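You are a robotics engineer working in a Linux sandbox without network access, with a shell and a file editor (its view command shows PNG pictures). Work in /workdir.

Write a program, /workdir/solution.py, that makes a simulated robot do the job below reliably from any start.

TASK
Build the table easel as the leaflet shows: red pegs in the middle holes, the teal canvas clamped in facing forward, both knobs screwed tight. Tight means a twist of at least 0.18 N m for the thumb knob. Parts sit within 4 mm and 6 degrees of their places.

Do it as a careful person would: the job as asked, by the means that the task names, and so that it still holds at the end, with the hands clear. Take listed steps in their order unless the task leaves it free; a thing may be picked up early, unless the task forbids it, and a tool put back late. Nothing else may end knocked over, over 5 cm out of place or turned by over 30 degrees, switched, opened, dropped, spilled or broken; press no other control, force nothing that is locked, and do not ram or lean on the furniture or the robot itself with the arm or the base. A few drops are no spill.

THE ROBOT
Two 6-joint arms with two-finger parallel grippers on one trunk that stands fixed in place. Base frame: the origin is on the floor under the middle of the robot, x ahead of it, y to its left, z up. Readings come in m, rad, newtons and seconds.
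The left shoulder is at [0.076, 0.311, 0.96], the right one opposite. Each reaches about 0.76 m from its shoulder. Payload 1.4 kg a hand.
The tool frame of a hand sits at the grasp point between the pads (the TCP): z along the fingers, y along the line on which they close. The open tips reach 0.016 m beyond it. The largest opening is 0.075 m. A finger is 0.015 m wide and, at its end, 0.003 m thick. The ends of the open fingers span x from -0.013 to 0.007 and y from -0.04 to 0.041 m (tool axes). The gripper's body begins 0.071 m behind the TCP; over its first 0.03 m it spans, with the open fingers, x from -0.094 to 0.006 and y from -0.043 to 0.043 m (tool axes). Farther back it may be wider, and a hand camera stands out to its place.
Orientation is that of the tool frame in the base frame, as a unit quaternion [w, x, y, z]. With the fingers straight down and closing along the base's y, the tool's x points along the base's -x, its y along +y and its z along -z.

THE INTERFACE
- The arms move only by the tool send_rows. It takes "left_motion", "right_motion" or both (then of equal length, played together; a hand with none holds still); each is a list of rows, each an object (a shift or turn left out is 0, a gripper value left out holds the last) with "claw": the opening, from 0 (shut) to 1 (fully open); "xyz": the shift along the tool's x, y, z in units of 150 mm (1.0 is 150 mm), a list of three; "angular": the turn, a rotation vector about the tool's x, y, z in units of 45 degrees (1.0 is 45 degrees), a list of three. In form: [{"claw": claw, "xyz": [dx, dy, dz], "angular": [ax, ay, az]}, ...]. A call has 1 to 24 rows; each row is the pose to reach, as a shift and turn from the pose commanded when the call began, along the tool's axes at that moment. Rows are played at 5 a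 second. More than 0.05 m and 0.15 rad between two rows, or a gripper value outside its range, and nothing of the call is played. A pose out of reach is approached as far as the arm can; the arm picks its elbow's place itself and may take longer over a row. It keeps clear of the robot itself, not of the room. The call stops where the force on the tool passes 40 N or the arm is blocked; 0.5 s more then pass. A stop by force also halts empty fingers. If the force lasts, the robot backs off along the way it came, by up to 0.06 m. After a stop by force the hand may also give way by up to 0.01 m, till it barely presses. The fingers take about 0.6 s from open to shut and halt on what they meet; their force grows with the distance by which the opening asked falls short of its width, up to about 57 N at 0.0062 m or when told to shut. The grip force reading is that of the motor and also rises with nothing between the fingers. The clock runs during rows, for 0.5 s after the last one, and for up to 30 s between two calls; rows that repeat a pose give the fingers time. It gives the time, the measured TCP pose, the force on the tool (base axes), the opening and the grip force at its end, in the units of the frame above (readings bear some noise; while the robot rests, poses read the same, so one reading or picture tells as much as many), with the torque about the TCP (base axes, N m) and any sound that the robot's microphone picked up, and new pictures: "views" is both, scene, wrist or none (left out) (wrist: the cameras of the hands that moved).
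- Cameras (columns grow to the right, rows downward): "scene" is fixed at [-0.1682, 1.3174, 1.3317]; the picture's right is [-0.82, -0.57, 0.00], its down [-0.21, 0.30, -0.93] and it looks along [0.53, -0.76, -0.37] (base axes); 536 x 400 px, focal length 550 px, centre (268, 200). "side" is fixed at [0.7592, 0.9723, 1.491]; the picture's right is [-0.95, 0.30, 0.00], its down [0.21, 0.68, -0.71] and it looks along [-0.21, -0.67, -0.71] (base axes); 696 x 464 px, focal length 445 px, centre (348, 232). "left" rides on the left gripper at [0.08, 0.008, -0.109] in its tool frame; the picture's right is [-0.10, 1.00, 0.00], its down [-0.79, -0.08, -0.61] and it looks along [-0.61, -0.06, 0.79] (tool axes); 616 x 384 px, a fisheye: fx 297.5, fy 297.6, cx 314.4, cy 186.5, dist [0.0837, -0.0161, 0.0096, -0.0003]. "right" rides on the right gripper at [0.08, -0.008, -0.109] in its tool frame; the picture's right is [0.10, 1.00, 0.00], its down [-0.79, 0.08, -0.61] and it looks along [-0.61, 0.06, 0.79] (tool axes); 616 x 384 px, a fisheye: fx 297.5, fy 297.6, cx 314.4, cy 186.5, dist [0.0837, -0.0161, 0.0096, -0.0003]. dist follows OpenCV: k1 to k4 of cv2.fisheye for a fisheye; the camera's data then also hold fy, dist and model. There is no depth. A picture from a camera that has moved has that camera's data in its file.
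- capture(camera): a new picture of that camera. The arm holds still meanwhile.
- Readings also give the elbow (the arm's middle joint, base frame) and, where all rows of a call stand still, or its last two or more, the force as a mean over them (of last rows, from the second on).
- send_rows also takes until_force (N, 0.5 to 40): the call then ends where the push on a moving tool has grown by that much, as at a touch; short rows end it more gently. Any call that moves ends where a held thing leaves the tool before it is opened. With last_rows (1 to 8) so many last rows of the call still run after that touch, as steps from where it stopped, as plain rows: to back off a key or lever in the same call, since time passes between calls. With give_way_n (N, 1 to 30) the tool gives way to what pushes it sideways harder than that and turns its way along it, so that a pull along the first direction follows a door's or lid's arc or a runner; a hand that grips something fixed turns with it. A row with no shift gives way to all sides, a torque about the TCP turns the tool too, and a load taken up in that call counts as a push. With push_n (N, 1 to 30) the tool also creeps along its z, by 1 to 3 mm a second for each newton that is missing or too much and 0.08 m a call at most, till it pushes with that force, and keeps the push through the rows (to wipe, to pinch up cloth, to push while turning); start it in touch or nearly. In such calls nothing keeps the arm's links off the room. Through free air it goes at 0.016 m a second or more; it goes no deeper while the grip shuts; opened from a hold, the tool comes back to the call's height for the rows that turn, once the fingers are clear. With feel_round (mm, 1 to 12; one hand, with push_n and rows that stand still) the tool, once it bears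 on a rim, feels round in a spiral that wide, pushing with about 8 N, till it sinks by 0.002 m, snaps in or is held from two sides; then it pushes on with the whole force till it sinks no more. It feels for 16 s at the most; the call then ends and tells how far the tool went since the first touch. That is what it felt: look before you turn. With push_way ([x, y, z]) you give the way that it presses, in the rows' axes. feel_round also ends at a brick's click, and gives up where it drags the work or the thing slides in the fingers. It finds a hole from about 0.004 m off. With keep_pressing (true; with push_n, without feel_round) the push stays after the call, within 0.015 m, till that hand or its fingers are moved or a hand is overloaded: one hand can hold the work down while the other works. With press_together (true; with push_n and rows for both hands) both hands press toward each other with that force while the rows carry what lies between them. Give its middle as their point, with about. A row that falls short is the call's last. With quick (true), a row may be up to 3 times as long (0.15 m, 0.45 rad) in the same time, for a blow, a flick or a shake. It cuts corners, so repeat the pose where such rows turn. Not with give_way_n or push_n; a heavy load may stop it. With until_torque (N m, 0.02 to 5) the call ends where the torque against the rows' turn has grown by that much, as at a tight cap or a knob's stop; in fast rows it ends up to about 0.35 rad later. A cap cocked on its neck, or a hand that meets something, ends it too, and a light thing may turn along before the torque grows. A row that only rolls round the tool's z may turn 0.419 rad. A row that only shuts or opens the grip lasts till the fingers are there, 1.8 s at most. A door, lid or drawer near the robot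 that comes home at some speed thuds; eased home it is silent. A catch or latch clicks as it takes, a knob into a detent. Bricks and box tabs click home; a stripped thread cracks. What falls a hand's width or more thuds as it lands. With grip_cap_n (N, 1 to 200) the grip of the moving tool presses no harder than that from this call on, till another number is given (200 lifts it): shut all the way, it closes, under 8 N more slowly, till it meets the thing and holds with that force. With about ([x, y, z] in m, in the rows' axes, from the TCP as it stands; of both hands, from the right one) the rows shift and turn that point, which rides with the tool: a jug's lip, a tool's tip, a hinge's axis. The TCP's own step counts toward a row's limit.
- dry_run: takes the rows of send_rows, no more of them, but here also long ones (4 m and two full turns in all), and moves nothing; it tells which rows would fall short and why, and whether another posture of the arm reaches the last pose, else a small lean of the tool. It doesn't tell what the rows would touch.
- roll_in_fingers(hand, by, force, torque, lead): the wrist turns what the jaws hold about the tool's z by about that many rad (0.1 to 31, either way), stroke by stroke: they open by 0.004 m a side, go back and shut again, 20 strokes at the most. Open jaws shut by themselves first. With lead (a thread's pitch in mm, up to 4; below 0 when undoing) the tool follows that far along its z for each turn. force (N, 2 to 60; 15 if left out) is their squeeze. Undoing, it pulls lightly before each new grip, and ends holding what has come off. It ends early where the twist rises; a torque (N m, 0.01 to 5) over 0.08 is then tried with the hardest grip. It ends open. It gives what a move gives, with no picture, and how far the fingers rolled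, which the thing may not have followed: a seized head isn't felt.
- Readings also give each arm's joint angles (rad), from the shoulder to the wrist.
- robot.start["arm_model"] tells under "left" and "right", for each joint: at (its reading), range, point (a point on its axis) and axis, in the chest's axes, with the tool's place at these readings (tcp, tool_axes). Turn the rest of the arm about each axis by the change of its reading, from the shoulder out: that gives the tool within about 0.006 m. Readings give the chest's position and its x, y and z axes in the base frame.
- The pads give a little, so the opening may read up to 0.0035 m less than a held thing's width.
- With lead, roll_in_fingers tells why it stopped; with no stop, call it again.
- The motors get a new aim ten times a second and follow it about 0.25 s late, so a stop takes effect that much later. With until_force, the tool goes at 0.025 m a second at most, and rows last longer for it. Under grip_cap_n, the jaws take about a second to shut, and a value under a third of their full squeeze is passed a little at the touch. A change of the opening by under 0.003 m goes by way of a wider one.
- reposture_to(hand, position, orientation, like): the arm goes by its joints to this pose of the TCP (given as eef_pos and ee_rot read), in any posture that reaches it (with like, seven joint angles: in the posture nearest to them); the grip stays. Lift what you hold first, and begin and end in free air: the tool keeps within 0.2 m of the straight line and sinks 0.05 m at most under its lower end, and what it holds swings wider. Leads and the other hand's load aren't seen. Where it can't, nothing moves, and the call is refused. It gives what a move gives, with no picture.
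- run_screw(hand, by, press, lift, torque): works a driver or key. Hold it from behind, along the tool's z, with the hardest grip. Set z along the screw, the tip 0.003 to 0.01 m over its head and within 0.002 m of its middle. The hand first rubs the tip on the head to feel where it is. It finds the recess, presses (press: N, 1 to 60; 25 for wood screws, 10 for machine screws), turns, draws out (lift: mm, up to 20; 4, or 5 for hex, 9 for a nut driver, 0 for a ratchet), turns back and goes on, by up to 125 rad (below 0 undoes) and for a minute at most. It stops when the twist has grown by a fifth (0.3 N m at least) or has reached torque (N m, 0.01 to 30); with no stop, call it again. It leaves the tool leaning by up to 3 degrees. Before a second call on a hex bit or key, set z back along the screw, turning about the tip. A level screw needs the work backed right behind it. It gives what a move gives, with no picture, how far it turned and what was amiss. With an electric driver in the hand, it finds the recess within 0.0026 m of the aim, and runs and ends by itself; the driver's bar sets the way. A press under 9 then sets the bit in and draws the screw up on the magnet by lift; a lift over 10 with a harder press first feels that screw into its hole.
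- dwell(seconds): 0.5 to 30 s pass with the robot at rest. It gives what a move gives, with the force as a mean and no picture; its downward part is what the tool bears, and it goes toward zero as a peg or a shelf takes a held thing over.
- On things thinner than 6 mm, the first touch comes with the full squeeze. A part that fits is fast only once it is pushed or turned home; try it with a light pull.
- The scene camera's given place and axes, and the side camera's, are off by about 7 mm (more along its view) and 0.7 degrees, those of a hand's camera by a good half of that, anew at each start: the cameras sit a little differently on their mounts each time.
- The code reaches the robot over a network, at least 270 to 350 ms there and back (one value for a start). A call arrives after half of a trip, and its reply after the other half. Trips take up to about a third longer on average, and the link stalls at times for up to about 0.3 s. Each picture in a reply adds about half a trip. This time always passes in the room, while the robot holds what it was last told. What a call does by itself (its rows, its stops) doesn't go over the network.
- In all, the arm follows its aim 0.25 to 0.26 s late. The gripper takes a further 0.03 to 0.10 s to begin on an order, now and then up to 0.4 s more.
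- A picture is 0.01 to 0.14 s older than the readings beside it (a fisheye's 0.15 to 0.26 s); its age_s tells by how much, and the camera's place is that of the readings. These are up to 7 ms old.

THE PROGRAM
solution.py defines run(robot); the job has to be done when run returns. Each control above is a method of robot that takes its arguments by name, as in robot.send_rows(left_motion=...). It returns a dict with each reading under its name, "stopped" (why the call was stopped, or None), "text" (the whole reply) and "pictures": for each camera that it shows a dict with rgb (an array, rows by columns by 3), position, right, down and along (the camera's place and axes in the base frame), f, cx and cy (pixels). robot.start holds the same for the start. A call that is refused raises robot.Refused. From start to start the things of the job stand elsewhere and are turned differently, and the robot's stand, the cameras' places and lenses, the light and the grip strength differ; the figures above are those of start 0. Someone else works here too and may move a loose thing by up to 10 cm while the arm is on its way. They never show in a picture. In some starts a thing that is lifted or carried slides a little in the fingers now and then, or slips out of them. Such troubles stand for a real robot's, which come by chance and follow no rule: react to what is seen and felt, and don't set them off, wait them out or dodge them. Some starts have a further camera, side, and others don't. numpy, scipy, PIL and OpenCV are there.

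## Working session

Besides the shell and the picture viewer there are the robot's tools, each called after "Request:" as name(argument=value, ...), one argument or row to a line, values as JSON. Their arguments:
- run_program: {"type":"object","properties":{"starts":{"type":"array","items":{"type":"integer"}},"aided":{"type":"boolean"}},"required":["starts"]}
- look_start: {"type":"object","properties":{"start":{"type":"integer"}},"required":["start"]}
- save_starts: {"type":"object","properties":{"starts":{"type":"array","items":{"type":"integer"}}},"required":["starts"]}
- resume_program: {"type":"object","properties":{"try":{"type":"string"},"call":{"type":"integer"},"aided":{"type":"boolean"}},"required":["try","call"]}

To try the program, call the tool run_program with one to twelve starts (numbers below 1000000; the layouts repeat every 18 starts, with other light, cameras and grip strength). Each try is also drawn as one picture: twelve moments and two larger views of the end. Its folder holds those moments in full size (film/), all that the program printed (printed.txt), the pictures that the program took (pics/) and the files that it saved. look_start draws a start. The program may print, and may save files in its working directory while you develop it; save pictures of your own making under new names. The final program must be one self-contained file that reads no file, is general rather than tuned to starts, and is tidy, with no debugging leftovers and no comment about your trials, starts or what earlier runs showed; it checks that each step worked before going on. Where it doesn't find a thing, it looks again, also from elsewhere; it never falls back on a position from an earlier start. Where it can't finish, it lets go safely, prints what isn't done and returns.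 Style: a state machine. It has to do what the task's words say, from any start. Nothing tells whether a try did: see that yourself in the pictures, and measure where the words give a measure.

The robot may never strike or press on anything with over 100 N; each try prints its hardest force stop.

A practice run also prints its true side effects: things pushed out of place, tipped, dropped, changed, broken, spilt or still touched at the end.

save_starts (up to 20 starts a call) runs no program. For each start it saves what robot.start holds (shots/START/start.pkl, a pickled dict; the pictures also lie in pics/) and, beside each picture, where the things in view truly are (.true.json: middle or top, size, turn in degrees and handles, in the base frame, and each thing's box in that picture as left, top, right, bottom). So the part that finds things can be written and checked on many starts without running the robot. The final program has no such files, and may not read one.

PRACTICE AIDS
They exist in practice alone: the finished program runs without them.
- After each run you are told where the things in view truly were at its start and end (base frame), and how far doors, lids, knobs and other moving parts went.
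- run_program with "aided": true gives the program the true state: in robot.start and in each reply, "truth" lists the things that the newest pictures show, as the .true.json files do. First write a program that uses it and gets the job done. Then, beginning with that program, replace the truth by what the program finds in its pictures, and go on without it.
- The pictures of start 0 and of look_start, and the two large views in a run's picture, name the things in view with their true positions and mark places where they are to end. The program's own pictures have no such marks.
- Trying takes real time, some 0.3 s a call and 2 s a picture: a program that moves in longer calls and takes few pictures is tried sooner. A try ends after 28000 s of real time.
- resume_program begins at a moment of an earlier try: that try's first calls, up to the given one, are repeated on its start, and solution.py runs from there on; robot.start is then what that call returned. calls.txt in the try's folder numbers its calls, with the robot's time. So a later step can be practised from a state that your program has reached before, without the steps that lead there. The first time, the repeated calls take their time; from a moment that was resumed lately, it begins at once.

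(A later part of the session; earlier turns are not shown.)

```bash
cd /workdir; cat src/i_stand.py src/j_hands.py
```

```text
from h_plans import *

# ---------------------------------------------------------------- where the easel should stand

CELL = 0.0025
STAND_STEP, STAND_TURN = 0.015, rad(10)


def clearance_map(bodies):
    """Over a grid on the table, the distance to the nearest of these bodies."""
    free = np.ones((480, 800), np.uint8)
    for body in bodies:
        for solid in body.shape.solids:
            cells = (apply(body.pose, solid.corners)[:, 1::-1] + vec(0.9, 0)) / CELL
            cv2.fillConvexPoly(free, cv2.convexHull(np.round(cells).astype(np.int32)), 0)
    return cv2.distanceTransform(free, cv2.DIST_L2, 5) * CELL


def clearance_at(grid, x, y):
    return grid[np.clip(np.round(x / CELL).astype(int), 0, len(grid) - 1),
                np.clip(np.round((y + 0.9) / CELL).astype(int), 0, grid.shape[1] - 1)]


RADII, YAWS = np.arange(0.24, 0.80, 0.02), np.arange(37) * STAND_TURN


def stands_before(arm):
    """Poses of the foot straight ahead of the arm, at each of the radii and yaws."""
    x, y, _ = arm_base(arm.hand)
    return np.array([flat(x + r, y, TABLE_Z, yaw) for r in RADII for yaw in YAWS])


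def stand_index(arm, x, y, yaw):
    """Where among those radii and yaws a stand lies, as the arm sees it."""
    dx, dy = x - arm_base(arm.hand)[0], y - arm_base(arm.hand)[1]
    return [(np.hypot(dx, dy) - RADII[0]) / 0.02, (yaw - np.arctan2(dy, dx)) % (2 * np.pi) / STAND_TURN]


class Reach:
    """How well the arms reach a place of the easel with these tools, wherever the easel stands."""

    def __init__(self, tools):
        self.tables = {arm: np.maximum(fitting_worth(arm, its, stands_before(arm)), -0.2).reshape(len(RADII), -1)
                       for arm, its in tools.items() if its}

    def at(self, x, y, yaw):
        return np.max([ndimage.map_coordinates(table, stand_index(arm, x, y, yaw), order=1, cval=-0.2)
                       for arm, table in self.tables.items()] + [np.full(np.shape(x), -0.2)], axis=0)


def can_hold(arm, easel, feet, tools, margin):
    """For each pose of the foot and each of these tools on it, whether the arm gets there with
    its links clear of the easel, which is given as (shape, pose on the foot)."""
    Q, spare = arm.solve(feet[:, None] @ tools)
    good = spare > 0.07 + 3 * margin
    T = feet[np.nonzero(good)[0]]
    balls = (link_balls(arm.links(Q[good])[1]) - T[:, None, :3, 3]) @ T[:, :3, :3]
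    needed = LINK_RADIUS + TRAVEL_GAP + margin
    good[good] = np.all([shape.gap(apply(inv(local), balls), 2 * needed).min(1) > needed
                         for shape, local in easel], axis=0)
    return good


def easel_parts(belief, foot):
    return [(b.shape, inv(foot.pose) @ b.pose) for b in belief.bodies if b is foot or b.parent is foot]


class Stands:
    """A lattice of poses of the easel on the table, with the cheapest way to slide it to each."""

    def __init__(self, belief, foot):
        (x, y), yaw = foot.pose[:2, 3], yaw_of(foot.pose)
        axes = [at + STAND_STEP * np.arange(min(round((low - at) / STAND_STEP), 0),
                                            max(round((high - at) / STAND_STEP), 0) + 1)
                for at, low, high in ((x, 0.30, 0.62), (y, -0.1, 0.55))]
        self.x, self.y, self.yaw = np.meshgrid(*axes, yaw + np.arange(36) * STAND_TURN, indexing="ij")
        self.start = np.argmin(np.hypot(self.x - x, self.y - y) + np.abs(self.yaw - yaw))
        self.easel = easel_parts(belief, foot)
        points = np.vstack([apply(local, shape.probes) for shape, local in self.easel])[:, :2]
        self.points = points[np.unique(np.round(points / 0.012), axis=0, return_index=True)[1]]
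        self.others = [b for b in belief.bodies if b is not foot and b.parent is None]
        fixed, loose = (self.clearance([b for b in self.others if (b.kind in FIXED) == which],
                                       self.x, self.y, self.yaw) for which in (True, False))
        ends = self.placed(oblong(0.226, 0.205, 0)[:, :2], self.x, self.y, self.yaw)
        self.overhang = belief.table.depth(np.stack([*ends, np.full(ends[0].shape, TABLE_Z)], -1)).max(-1)
        self.room = np.minimum(fixed, loose)
        toll = (1 + 6 * np.clip(1 - self.room / 0.025, 0, 1) ** 2 + 40 * (loose < 0.005)
                + 60 * np.maximum(self.overhang, 0))
        allowed = ((fixed > min(0.008, fixed.flat[self.start] - 0.003))
                   & (self.overhang < max(0.04, self.overhang.flat[self.start] + 0.005)))
        holds = self.holds(belief.arms.values())
        self.cost, self.before = dijkstra(self.graph(toll + 3 / (1 + holds.sum(-1)), allowed, holds),
                                          indices=self.start, return_predecessors=True)

    @staticmethod
    def placed(points, x, y, yaw):
        cos, sin = np.cos(yaw)[..., None], np.sin(yaw)[..., None]
        return (x[..., None] + cos * points[:, 0] - sin * points[:, 1],
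                y[..., None] + sin * points[:, 0] + cos * points[:, 1])

    def clearance(self, bodies, x, y, yaw):
        grid = clearance_map(bodies)
        return np.array([clearance_at(grid, *self.placed(self.points, *row)).min(-1)
                         for row in zip(x, y, yaw)])

    def holds(self, arms):
        """For each stand, which of the holds on the foot an arm can have there."""
        standing = shift(0, 0, TABLE_Z)
        easel = [(shape, standing @ local) for shape, local in self.easel]
        tools = np.array([g.T for g in GRASPS["foot"] if hand_gaps(
            np.array(pick_path(standing)) @ g.T, opening_for(g.width, 0.007), easel, True).min() > 0.003])
        free = clearance_at(clearance_map([b for b in self.others if b.kind in FIXED]),
                            *self.placed(tools[:, :2, 3], self.x, self.y, self.yaw)) > 0.04
        holds = []
        for arm in arms:
            table = can_hold(arm, self.easel, stands_before(arm), tools, 0.008)
            r, yaw = np.round(stand_index(arm, self.x, self.y, self.yaw)).astype(int)
            holds.append(table[np.clip(r, 0, len(RADII) - 1) * len(YAWS) + yaw] & free)
        return np.concatenate(holds, -1)

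    def graph(self, toll, allowed, holds):
        index = np.arange(toll.size).reshape(toll.shape)
        holds = np.packbits(holds, -1).reshape(toll.size, -1)
        holds[self.start] = 255
        edges = []
        for step in itertools.product((-1, 0, 1), repeat=3):
            a, b = index.ravel(), np.roll(index, step, (0, 1, 2)).ravel()
            length = np.hypot(np.hypot(self.x.flat[a] - self.x.flat[b], self.y.flat[a] - self.y.flat[b]),
                              0.12 * STAND_TURN * step[2])
            use = allowed.flat[a] & allowed.flat[b] & (length < 0.05) & (a != b) & (holds[a] & holds[b]).any(1)
            edges.append((a[use], b[use], (length * (toll.flat[a] + toll.flat[b]) / 2)[use]))
        a, b, cost = map(np.concatenate, zip(*edges))
        return sparse.csr_matrix((cost, (a, b)), (toll.size,) * 2)

    def ways(self, reaches, shunned):
        """The ways to stands that suit the first of the places to come; first those that suit
        the longest run of them. Stands near the shunned poses are left out."""
        x, y, yaw = self.x.ravel(), self.y.ravel(), self.yaw.ravel()
        worth = np.array([reach.at(x, y, yaw) for reach in reaches])
        run = np.cumprod(np.clip(worth / 0.55, 0, 1), axis=0)
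        merit = (3 * run[0] + 0.6 * (run * worth).sum(0) - 0.5 * self.cost - 1.2 * np.abs(y - 0.15)
                 - 50 * np.maximum(self.overhang.ravel() + 0.005, 0)
                 - 40 * np.maximum(0.02 - self.room.ravel(), 0))
        merit[(worth[0] < 0.3) | (self.overhang.ravel() > 0.02)] = -np.inf
        while True:
            for T in shunned:
                merit[(np.hypot(x - T[0, 3], y - T[1, 3]) < 0.035) & (np.abs(wrap(yaw - yaw_of(T))) < 0.3)] = -np.inf
            nodes = [int(np.argmax(merit))]
            if not np.isfinite(merit[nodes[0]]):
                return
            while nodes[0] != self.start:
                nodes.insert(0, self.before[nodes[0]])
            way = np.column_stack([x[nodes], y[nodes], np.unwrap(yaw[nodes])])
            way[1:-1] = (way[:-2] + 2 * way[1:-1] + way[2:]) / 4
            way = [flat(a, b, TABLE_Z, c) for a, b, c in way]
            shunned = way[-1:]
            yield way

    def in_the_way(self, way):
        """The loose parts that the easel would run into."""
        x, y, yaw = np.array([[(T[0, 3], T[1, 3], yaw_of(T))] for T in way[1:] + way[-1:]]).transpose(2, 0, 1)
        return [body for body in self.others
                if body.kind not in FIXED and self.clearance([body], x, y, yaw).min() < 0.004]


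def sliding_hold(planner, foot, path):
    """The hold on the foot that takes it farthest along the path, and how many poses that is;
    None if there is none."""
    rest = planner.belief.placed([foot])
    easel, path, found = easel_parts(planner.belief, foot), np.array(path), []
    for hold in planner.picks(foot, foot.pose):
        gaps = Room(hold.arm, hold.opening(0.007), rest).gaps(hold.arm.solve(path @ hold.T)[0], True)
        good = can_hold(hold.arm, easel, path, hold.T[None], 0.0)[:, 0] & (gaps > 0.008)
        count = int(np.cumprod(good[1:]).sum()) + 1
        if count > 1:
            found.append((count * (1 + (count == len(path))) + 4 * hold.worth, hold, count))
    return max(found, key=lambda item: item[0])[1:] if found else None
from i_stand import *

# ---------------------------------------------------------------- handling parts

ON_TABLE = vec(0.002, 0.002, 2e-4, 1e-3, 1e-3, 0.02)
IN_HAND = vec(0.0015, 0.0005, 0.0015, 0.012, 0.03, 0.012)
BUMPED = vec(0.001, 0.001, 0, 0, 0, 0.008)
LOST = 2


def laid_flat(body, T):
    """The pose nearest to T in which the body lies on the table."""
    lying = LYING[body.kind]
    options = [T @ spin @ inv(lying) for spin in SPINS[body.kind]]
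    best = max(options, key=lambda option: option[2, 2])
    level = turn(EZ, np.arctan2(best[1, 0] - best[0, 1], best[0, 0] + best[1, 1])) @ lying
    offset = apply(T, body.shape.middle) - apply(level, body.shape.middle)
    return moved(level, vec(offset[0], offset[1], TABLE_Z))


def table_points(belief, region):
    x, y = np.meshgrid(np.linspace(*region[:2], 16), np.linspace(*region[2:], 20))
    points = np.column_stack([x.ravel(), y.ravel(), np.full(x.size, TABLE_Z + 0.015)])
    return points[belief.table.depth(points) < 0] if belief.table else points


class Hands(Driver):
    """Looks at parts, picks them up, sets them down and slides the easel."""

    def __init__(self, robot):
        super().__init__(robot)
        self.planner, self.views = Planner(self.belief), {}

    def look(self, arm, needed=None):
        """Take a picture and learn from it where the things near the camera are. Tells how well
        the needed body fits the picture."""
        view = self.views[arm] = self.picture(arm)
        eye = self.belief.camera(view)[:3, 3]
        near = [b for b in self.belief.bodies if b is needed or norm(b.middle - eye) < 0.25 + 2 * b.shape.radius]
        fits = self.belief.observe(view, sorted(near, key=lambda b: (b.kind != "foot", -b.shape.radius)), needed)
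        self.seen(arm, view, fits)  #D
        return fits.get(needed)

    def lose(self, body, text):
        body.missed = LOST
        raise Trouble(f"the {body.kind} {text}")

    def cover(self, points, count):
        """Take up to so many pictures that between them show these points on the table."""
        views, wanted, random = [], np.ones(len(points)), self.belief.random
        for _ in range(count):
            options, placed = [], self.belief.placed(self.arms.values())
            for arm in self.arms.values():
                room = self.room(arm)
                room.other = None
                for target in random.choice(points, 4, p=wanted / wanted.sum()):
                    options += [(shown(arm, q, points, placed), arm, q)
                                for q in vantages(arm, target, room, (0.17, 0.42), random)[:8]]
            for shows, arm, q in sorted(options, key=lambda option: -option[0] @ wanted)[:3]:
                try:
                    self.park(self.other(arm))
                    self.travel(arm, q, opening=None if self.belief.held(arm) else FULL_OPENING)
                except Trouble:
                    continue
                self.look(arm)
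                views.append(self.views[arm])
                wanted *= 1 - 0.9 * shows
                break
            if len(views) > 1 and wanted.mean() < 0.12:
                break
        return views

    def watch(self, arm, points, bodies, lines=()):
        """Bring the arm's camera to a good look at two bodies, clear of the poses that the other
        hand is to go through. Tells whether it could."""
        other, room = self.other(arm), self.room(arm, FULL_OPENING)
        held = self.belief.held(other)
        room.obstacles += [(shape, T) for T in lines for shape in (jaws(40), PALM, CAMERA)]
        room.obstacles += [(held.shape, T @ held.local) for T in lines if held]
        for q in best_vantages(self.belief, arm, other, points, bodies, room)[:4]:
            try:
                self.travel(arm, q, opening=FULL_OPENING)
                return True
            except Trouble:
                pass
        return False

    def park(self, arm):
        if joint_way(arm.q, parked(arm)) > 0.03:
            self.travel(arm, parked(arm))

    def go(self, arm, T, **options):
        """Travel to a pose of the tool; the other arm makes way if it has to."""
        q = arm.solve(T)[0]
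        alone = self.room(arm, FULL_OPENING)
        alone.obstacles = []
        way = np.linspace(arm.q, q, 12)
        near_other = alone.gaps(way, True)
        alone.other = None
        if (near_other < alone.gaps(way, True)).any():
            self.park(self.other(arm))
        self.travel(arm, q, **options)

    def withdraw(self, arm):
        """Take the hand straight away from the things round it."""
        T, room, best = arm.tool(), self.room(arm), None
        x, z = T[:3, 0], T[:3, 2]
        for way in (EZ, EZ - z, -z, x - z, -x - z, x, -x, 0.4 * x - z, -0.4 * x - z):
            for length in (0.03, 0.05):
                goal = moved(T, unit(way) * length)
                Q, spare = arm.solve(np.array([blend(T, goal, s) for s in np.linspace(0, 1, 8)]))
                gaps = room.gaps(Q, True)
                worth = (min(room.gaps(Q[-1])[0], 0.02) + 3 * min(gaps.min() - min(gaps[0], 0.004), 0)
                         + 0.1 * min(spare.min() - 0.03, 0) - 0.05 * length)
                if best is None or worth > best[0]:
                    best = worth, goal
        arm.bias = np.zeros(6)
        self.line(arm, best[1], 0.05)

    def widest_opening(self, hold, T):
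        """How far the jaws may open for a grasp with the tool at T."""
        q = hold.arm.solve(T)[0]
        options = [hold.opening(side) for side in (0.013, 0.010, 0.007)]
        gaps = [min(self.room(hold.arm, o).gaps(q, True)[0], 0.008) for o in options]
        return options[np.argmax(gaps)]

    def grip(self, body, hold, way=EZ):
        """Take hold of a body where it is, coming in against this way."""
        arm, belief = hold.arm, self.belief
        if body.parent is None:
            belief.loosen(body, ON_TABLE * vec(1, 1, 0, 0, 0, 1))
        opening = self.widest_opening(hold, body.pose @ hold.T)
        self.go(arm, moved(body.pose @ hold.T, LIFT * way), opening=opening)
        first = self.look(arm, body)
        if first.lines > 10 and first.quality < NO_FIT:
            self.lose(body, "is not where it was")
        self.hover(arm, moved(body.pose @ hold.T, 0.018 * way))
        second = self.look(arm, body)
        if second.lines > 10 and max(first.quality, second.quality) < FAIR_FIT:
            self.lose(body, "does not lie as it did")
        self.close_on(body, hold.arm, hold.T, hold.grasp.width, hold.skew)
        slid = (inv(body.pose @ hold.T) @ arm.tool())[:3, 3] * vec(1, 0, 1)
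        belief.put(body, arm, arm.tool() @ inv(hold.grasp.T @ shift(*slid)), np.zeros(6))
        belief.loosen(body, IN_HAND, arm.tool())
        belief.loosen(body, (0, 0, 0, 0, 0, hold.skew / 3), shift(*arm.tool()[:3, 3]))

    def close_on(self, body, arm, tool, width, skew=0.0):
        """Glide to this pose on the body and shut the jaws; they have to meet it at this width."""
        for _ in range(3):
            self.glide(arm, body.pose @ tool, 0.004)
            miss = apart(arm.tool(), body.pose @ tool)[0]
            if miss < 0.002:
                break
        print("  grip miss", delta(body.pose @ tool, arm.tool()))  #D
        if miss > 0.006:
            raise Trouble(f"the fingers stop {miss * 1000:.0f} mm from their place on the {body.kind}")
        before = arm.opening
        self.jaws_to(arm, 0.0)
        shut = arm.opening
        print("  opening %.1f" % (shut * 1e3))  #D
        if not -0.004 < shut - width < 0.002 + 0.015 * abs(skew):
            self.jaws_to(arm, before)
            self.lose(body, f"should hold the jaws {width * 1000:.0f} mm apart, but they shut to {shut * 1000:.0f} mm")

    def pick(self, body, hold):
        belief = self.belief
        blocks = [b for b in belief.all("canvas block") if body.kind == "canvas" and norm(b.middle - body.middle) < 0.06]
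        offsets = [inv(body.pose) @ block.pose for block in blocks]
        self.grip(body, hold)
        for block, offset in zip(blocks, offsets):
            belief.put(block, None, laid_flat(block, body.pose @ offset), ON_TABLE * vec(2, 2, 1, 1, 1, 3))
        before = body.local  #D
        self.line(hold.arm, moved(hold.arm.tool(), LIFT * EZ))
        self.look(hold.arm, body)
        print("  in hand change", delta(before, body.local))  #D

    def as_held(self, body):
        """The hold in which the body now truly sits."""
        return Hold(body.parent, Grasp(inv(body.local), body.parent.opening + 0.001, 0.0), np.eye(4), 1.0)

    def let_go(self, body, parent, T, doubt):
        arm = body.parent
        self.relax(arm)
        self.belief.put(body, parent, T, doubt)
        self.jaws_to(arm, opening_for(arm.opening, 0.007))
        arm.bias = np.zeros(6)

    def set_down(self, body, spot):
        arm, grasp = body.parent, self.as_held(body).grasp
        tools = [moved(spot, rise * EZ) @ hold.T for rise in (0, 0.003, 0.006)
                 for hold in self.planner.picks(body, moved(spot, rise * EZ), choices=[grasp], arms=[arm])
                 if abs((spot @ hold.T)[2, 1]) < 0.2]
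        if not tools:
            raise Trouble(f"the {body.kind} cannot be set down as it is held")
        self.go(arm, moved(tools[0], 0.03 * EZ), speed=0.15)
        self.look(arm, body)
        self.hover(arm, moved(tools[0], 0.008 * EZ))
        self.glide(arm, moved(tools[0], -0.002 * EZ))
        self.let_go(body, None, laid_flat(body, body.pose), ON_TABLE)
        self.withdraw(arm)
        if self.look(arm, body).quality < NO_FIT:
            body.missed = LOST

    def slide(self, foot, hold, path):
        """Take hold of the easel's foot and slide it along the table through these poses."""
        arm = hold.arm
        self.park(self.other(arm))
        self.grip(foot, hold)
        try:
            for T in path[1:] + path[-1:]:
                self.follow(arm, self.straight(arm, arm.tool(arm.aim), T @ hold.T, 4), 0.06)
                arm.bias = arm.bias + 0.7 * np.clip(arm.aim - arm.q, -0.04, 0.04)
                print("  slid", delta(T, foot.pose), arm.bias * 1e3)  #D
                if apart(T, foot.pose)[0] > 0.013:
                    break
        finally:
            self.let_go(foot, None, laid_flat(foot, foot.pose), ON_TABLE * vec(2, 2, 1, 1, 1, 2))
        self.withdraw(arm)
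        self.look(arm, foot)
        print("  easel at", delta(path[-1], foot.pose))  #D
```

```bash
cd /workdir; cat src/k_fitting.py src/l_screwing.py
```

```text
from j_hands import *

# ---------------------------------------------------------------- fitting a part into its place

GAP = 0.006
THREADED = ("ledge", "clamp", "rail")
RINGS = (0.0015, 0.0025, 0.0035, 0.0045, 0.002, 0.003)

# How far past its entry a part has to get to be surely in, and the force that takes it in.
ENTERING = {"upright": (0.008, 2.0), "peg": (0.008, 1.2), "ledge": (0.02, 0.4), "canvas": (0.003, 0.0),
            "clamp": (0.02, 0.4), "rail": (0.007, 0.8), "knob": (0.002, 0.6), "cup": (0.006, 0.6)}


def misplacement(body, place):
    """How far a part on the easel is from its place: its middle's shift along the place's axes,
    and its angle."""
    E = inv(place.local) @ body.local
    E = E @ nearest_spin(body.kind, inv(E))
    return apply(E, body.shape.middle) - body.shape.middle, norm(rotvec(E))


def nearest_spin(kind, T):
    """Of the turns that leave a part the same, the one nearest to T."""
    if kind in ROUND:
        return turn(EZ, np.arctan2(T[1, 0] - T[0, 1], T[0, 0] + T[1, 1]))
    return min(SPINS[kind], key=lambda spin: norm(rotvec(inv(spin) @ T)))


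class Fitting:
    """A part on its way into its place. Its depth is how far it still has to go."""

    def __init__(self, hands, body, place):
        self.hands, self.belief, self.body, self.place = hands, hands.belief, body, place
        self.foot, self.arm, self.watcher = hands.belief.all("foot")[0], None, None
        self.spin, self.beside, self.entered = np.eye(4), np.zeros(3), False
        self.uprights = sorted((b for b in self.belief.all("upright") if b.parent is self.foot and b is not body),
                               key=lambda b: abs(b.local[0, 3] - place.local[0, 3]))

    def axis_at(self, depth):
        """The place's frame at this depth, following the uprights as they truly stand."""
        T = self.foot.pose @ off(self.place.local, depth)
        if self.body.kind in THREADED + ("peg", "knob"):
            errors = []
            for upright in self.uprights[:1 + (self.body.kind in THREADED)]:
                ideal = self.foot.pose @ BAR @ shift(np.sign(upright.local[0, 3]) * POST_X, 0, -MORTISE_DEPTH)
                level = min(apply(inv(ideal), T[:3, 3])[2], STUD_END) * EZ
                errors.append(apply(upright.pose, level) - apply(ideal, level))
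            T = moved(T, np.mean(errors, axis=0))
        return T

    def part_at(self, depth):
        return self.axis_at(depth) @ self.spin

    def tool_at(self, depth):
        return moved(self.part_at(depth), self.axes() @ self.beside) @ inv(self.body.local)

    def axes(self):
        return (self.foot.pose @ self.place.local)[:3, :3]

    def depth(self):
        return (inv(self.axis_at(0)) @ self.body.pose)[2, 3]

    def tips(self):
        """The points of the part that meet the easel first."""
        if self.body.kind in THREADED:
            return [apply(inv(self.place.local @ self.spin) @ BAR, (s * POST_X, 0, 0)) * vec(1, 1, 0) for s in BOTH]
        return [vec(0, 0, -0.02 * (self.body.kind == "peg"))]

    def misses(self):
        """How far those points are beside their way, along the place's axes."""
        tips = self.tips()
        return (apply(self.body.pose, tips) - apply(self.part_at(self.depth()), tips)) @ self.axes() * vec(1, 1, 0)

    def push(self, force):
        return -force * self.axes()[:, 2], apply(self.body.local, np.mean(self.tips(), axis=0))

    def look(self):
        return [self.hands.look(arm, self.body) for arm in (self.arm, self.watcher) if arm]

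    def recheck(self):
        """Look again after a touch. Once the part is in, the easel guides it better than the
        pictures do; only the canvas has no guides at its sides."""
        self.belief.loosen(self.foot, BUMPED)
        self.belief.loosen(self.body, IN_HAND * 0.7, self.arm.tool())
        self.look()
        if self.entered and self.body.kind != "canvas":
            self.beside = np.clip(self.misses().mean(0), -0.004, 0.004)
        print("seen", delta(self.part_at(0), self.body.pose), tr(self.hands.robot.last, self.body.kind))  #D

    def get_watched(self, depth):
        other = self.hands.other(self.arm)
        mate = self.uprights[0] if self.body.kind != "upright" else self.foot
        lines = [self.tool_at(d) for d in np.linspace(0, self.place.entry + GAP, 4)] if self.body.parent is self.arm else []
        self.watcher = None
        if self.hands.watch(other, apply(self.part_at(depth), self.tips()), [self.body, mate], lines):
            self.watcher = other
            self.hands.look(other, self.body)

    def choose_spin(self):
        holds = self.hands.planner.fittings(self.body, self.place, arms=[self.arm],
                                            choices=[self.hands.as_held(self.body).grasp])
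        if not holds:
            raise Trouble(f"the {self.body.kind} cannot go into its place as it is held")
        self.spin = holds[0].spin

    def approach(self):
        self.arm = self.body.parent
        self.choose_spin()
        self.hands.go(self.arm, self.tool_at(self.place.entry + HOVER), speed=0.12)
        self.belief.loosen(self.body, IN_HAND / 2, self.arm.tool())
        self.hands.look(self.arm, self.body)
        self.get_watched(self.place.entry)

    def line_up(self):
        for _ in range(3):
            self.hands.hover(self.arm, self.tool_at(self.place.entry + GAP))
            if max(fit.quality for fit in self.look()) < NO_FIT:
                raise Trouble(f"the {self.body.kind} does not sit in the fingers as it did")
            print("lined", delta(self.part_at(self.place.entry), self.body.pose), "bias", self.arm.bias * 1e3)  #D
            miss = np.linalg.norm(self.misses() - self.beside, axis=1).max()
            if miss < 0.0018 and abs(self.depth() - self.place.entry - GAP) < 0.003:
                return

    def circle(self, radius, force):
        """Rub the part lightly round its aim, so that it drops in where the hole truly is."""
        angles = np.arange(12) * 2 * np.pi / 10
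        tool = self.tool_at(self.place.entry - 0.003)
        Q = self.arm.solve(np.array([moved(tool, self.axes() @ vec(np.cos(a), np.sin(a), 0) * radius)
                                     for a in angles]))[0]
        self.hands.play(self.arm, shaken(Q + give(self.arm, Q, *self.push(force)), np.full(len(Q), 1.4)))
        print(" ring %.1f" % (radius * 1e3), delta(self.part_at(0), self.body.pose))  #D

    def advance(self, goal, force, stride=0.005, patience=4):
        """Work the part in to this depth in short pushes, so that the soft wrist cannot cant it;
        shake harder while it sticks. Tells whether it got there."""
        stalls, least = 0, stride
        while stalls < patience:
            before = self.depth()
            aim = max(before - stride, goal - 0.002)
            self.hands.glide(self.arm, self.tool_at(aim), 0.003, 1.4 + 0.4 * stalls, self.push(force))
            print(" adv %.1f" % (aim * 1e3), delta(self.part_at(0), self.body.pose))  #D
            if self.depth() < goal + 0.0005:
                return True
            stalls = stalls + 1 if before - self.depth() < 0.0012 else 0
            stride = min(stride * 1.6, 0.02) if self.depth() < aim + 0.002 else least
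        return False

    def feel_way_in(self):
        """Come down on the entry and search round it. Tells whether the part went in."""
        entry, (bite, force) = self.place.entry, ENTERING[self.body.kind]
        self.hands.glide(self.arm, self.tool_at(entry - 0.003), 0.002, push=self.push(force / 2))
        print(" in", delta(self.part_at(0), self.body.pose))  #D
        for radius in (0,) + RINGS:
            if radius:
                self.circle(radius, force)
            if self.depth() < entry - 0.002 or not radius:
                self.beside = np.clip(self.misses().mean(0), -0.004, 0.004) * bool(radius)
                self.advance(entry - bite, force, 0.004, 2)
                if self.depth() < entry - 0.75 * bite:
                    self.recheck()
                    return self.depth() < entry - 0.7 * bite
                self.beside = np.zeros(3)
        return False

    def enter(self):
        for attempt in range(5):
            self.beside = np.zeros(3)
            if attempt % 2:
                self.get_watched(self.place.entry)
            self.line_up()
            if self.feel_way_in():
                self.entered = True
                self.beside = np.clip(self.misses().mean(0), -0.004, 0.004) * (self.body.kind != "canvas")
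                print("  entered", self.body.kind, attempt, self.beside[:2] * 1e3)  #D
                return
            self.back_out(GAP)
            self.belief.loosen(self.foot, BUMPED)
            self.belief.loosen(self.body, IN_HAND * 0.7, self.arm.tool())
        raise Trouble(f"the {self.body.kind} does not go into its place")

    def back_out(self, gap):
        """Draw the part straight back until it is so far before its entry."""
        self.arm.aim = self.arm.q
        way = max(self.place.entry + gap - self.depth(), 0) * self.axes()[:, 2]
        self.hands.glide(self.arm, moved(self.arm.tool(), way), 0.003)

    def push_home(self, harder=0.0):
        force = harder + (1.5 if self.body.kind in ("upright", "peg") else 0.2)
        if self.depth() > 0.05:
            self.advance(self.depth() - 0.03, force)
            self.recheck()
        for extra in (0.0, 1.0, 2.5):
            self.advance(-0.001, force + extra, patience=3)
            self.recheck()
            if self.depth() < 0.0015:
                return

    def release(self):
        """Let go of the part on the easel, where it may still drop, and see where it rests."""
        hands, body, belief = self.hands, self.body, self.belief
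        depth = max(self.depth(), 0.0)
        hands.let_go(body, self.foot, self.axis_at(depth) @ nearest_spin(body.kind, inv(self.axis_at(0)) @ body.pose),
                     np.zeros(6))
        self.place.body = body
        belief.loosen(body, (0.0015, 0.0015, 0.0015 + min(depth, 0.005), 0.015, 0.015, 0.01), body.pose)
        belief.loosen(self.foot, BUMPED)
        self.look()
        print("released", delta(self.part_at(0), body.pose), tr(hands.robot.last, body.kind), tr(hands.robot.last, "foot"))  #D

    def install(self):
        """Bring the held part to its place, put it in and take the hand away."""
        self.approach()
        self.enter()
        self.push_home()
        self.release()
        self.hands.withdraw(self.arm)

    def reseat(self):
        """Take hold again of a part that is not quite home, and push it home."""
        way = self.axes()[:, 2]
        holds = self.hands.planner.holds_along(self.body, pick_path(self.body.pose, way), 0.0015)
        if not holds:
            raise Trouble(f"no hand can get at the {self.body.kind} to push it home")
        self.arm, self.entered = holds[0].arm, True
        self.hands.grip(self.body, holds[0], way)
        self.spin = nearest_spin(self.body.kind, inv(self.axis_at(0)) @ self.body.pose)
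        self.get_watched(self.depth())
        self.recheck()
        self.push_home(1.0)
        self.release()
        self.hands.withdraw(self.arm)
from k_fitting import *

# ---------------------------------------------------------------- screwing a knob on

ROLLS = rad(np.arange(0, 720, 6))
KNOB_WIDTH, KNOB_OPENING, PITCH = 0.0275, 0.042, 0.001
TWIST = 0.25
SHORTEST_STROKE = rad(45)


class Stroke:
    """A turn of the hand about a knob's axis, clockwise from the first angle to the last."""

    def __init__(self, arm, tool, first, last):
        self.arm, self.tool, self.first, self.last = arm, tool, first, last
        sweep = norm(apply(tool, WRIST_IN_TOOL)[:2])
        self.worth = min(last - first, 3.2) - 6 * sweep

    def tool_at(self, angle):
        return turn(EZ, -angle) @ self.tool

    def angle_now(self, axis):
        middle = (self.first + self.last) / 2
        return middle + wrap(-yaw_of(inv(axis) @ self.arm.tool() @ inv(self.tool)) - middle)

    def postures(self, axis, first, last):
        angles = np.linspace(first, last, 3 + int(abs(last - first) / 0.15))
        return self.arm.solve(np.array([axis @ self.tool_at(a) for a in angles]))[0]


def longest_stroke(room, axes, tool):
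    """The longest turn that the arm can make with this tool pose on a knob at each of these poses."""
    spins, good = np.array([turn(EZ, -a) for a in ROLLS[:len(ROLLS) // 2]]), True
    for axis in axes:
        Q, spare = room.arm.solve(axis @ spins @ tool)
        good = good & (spare > 0.08)
        if good.any():
            good[good] = room.gaps(Q[good]) > 0.003
    runs, count = ndimage.label(np.tile(good, 2))
    run = ROLLS[runs == 1 + np.argmax(np.bincount(runs)[1:])] if count else np.zeros(1)
    return Stroke(room.arm, tool, run[0], run[-1])


class Screwing(Fitting):
    """Sets a knob on its stud and turns it, stroke by stroke, until it is tight."""

    stroke = None

    def stroke_with(self, arm, tool, depths):
        room = Room(arm, KNOB_OPENING, self.belief.placed([self.body]))
        return longest_stroke(room, [self.axis_at(depth) for depth in depths], tool)

    def choose_spin(self):
        self.stroke = self.stroke_with(self.arm, inv(self.body.local), (self.place.entry + HOVER, 0.004))
        if self.stroke.last - self.stroke.first < rad(20):
            raise Trouble("the knob cannot be turned on its stud as it is held")
        self.spin = turn(EZ, -self.stroke.first)

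    def clear_stroke(self):
        """Keep the watching arm out of the turning hand's way."""
        Q = self.stroke.postures(self.axis_at(self.depth()), self.stroke.first, self.stroke.last)
        if Room(self.arm, KNOB_OPENING, [], other=self.hands.other(self.arm)).gaps(Q).min() < 0.015:
            self.hands.park(self.hands.other(self.arm))
            self.watcher = None

    def install(self):
        """Set the held knob on its stud and give it a first turn, so that the thread takes."""
        self.approach()
        self.enter()
        self.advance(0.002, 0.6, 0.003, 2)
        self.clear_stroke()
        self.turn_knob(self.depth(), 0.12)
        self.release()
        self.hands.withdraw(self.arm)

    def turn_knob(self, depth, speed):
        """One stroke with the knob in the jaws. Tells how far it went and whether the twist ended it."""
        stroke, axis = self.stroke, self.axis_at(depth - 0.0015)
        first, stopped = stroke.angle_now(axis), False
        try:
            self.hands.follow(self.arm, stroke.postures(axis, first, stroke.last), speed, until_torque=TWIST)
        except Stopped as stop:
            if "torque" not in str(stop):
                raise
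            stopped = True
        return stroke.angle_now(axis) - first, stopped

    def tighten(self):
        """Turn the knob on its stud until it rests on the rail and twice resists the full twist."""
        hands, knob, way = self.hands, self.body, self.axes()[:, 2]
        self.stroke = stroke = max((self.stroke_with(arm, grasp.T, (self.depth() + 0.03, self.depth(), 0.0))
                                    for arm in hands.arms.values() for grasp in GRASPS["knob"]),
                                   key=lambda option: option.worth)
        if stroke.last - stroke.first < SHORTEST_STROKE:
            raise Unsuited("no hand has room to turn the knob")
        self.arm = arm = stroke.arm
        print("  stroke", arm.hand, np.degrees([stroke.first, stroke.last, np.arccos(-stroke.tool[2, 2])]))  #D
        self.clear_stroke()
        hands.go(arm, self.axis_at(self.depth() + 0.03) @ stroke.tool_at(stroke.first), opening=KNOB_OPENING)
        self.see_knob()
        hands.hover(arm, self.axis_at(self.depth() + 0.012) @ stroke.tool_at(stroke.first))
        stops = 0
        for count in range(int(12 * 2 * np.pi / (stroke.last - stroke.first))):
            if count % 3 == 0 or stops:
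                self.see_knob()
            depth = self.depth()
            hands.close_on(knob, arm, inv(knob.pose) @ self.axis_at(depth) @ stroke.tool_at(stroke.first), KNOB_WIDTH)
            try:
                turned_by, stopped = self.turn_knob(depth, 0.14 if depth > 0.0015 else 0.09)
            finally:
                hands.relax(arm)
                hands.jaws_to(arm, KNOB_OPENING)
            knob.local = off(knob.local, -min(turned_by / (2 * np.pi) * PITCH, max(depth, 0)))
            self.belief.loosen(knob, (0, 0, 0.0003, 0, 0, 0), knob.pose)
            self.belief.loosen(self.foot, BUMPED * (2 if stopped else 0.5))
            print("  turned %.0f" % np.degrees(turned_by), stopped, "depth %.1f" % (depth * 1e3), tr(hands.robot.last, "knob"))  #D
            stops = stops + 1 if stopped else 0
            if stops > 1 and turned_by < rad(40) or stops > 3:
                break
            axis = self.axis_at(self.depth())
            hands.follow(arm, stroke.postures(axis, stroke.angle_now(axis), stroke.first), 0.2)
        self.see_knob()
        hands.line(arm, moved(arm.tool(), 0.035 * way))
        if stops < 2:
            raise Trouble("the knob turns on and on without getting tight")
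        if self.depth() > 0.002:
            raise Trouble(f"the knob sticks {self.depth() * 1000:.0f} mm above the rail")

    def see_knob(self):
        fit = self.hands.look(self.arm, self.body)
        if fit.lines > 10 and fit.quality < NO_FIT:
            self.hands.lose(self.body, "is not on its stud")
```

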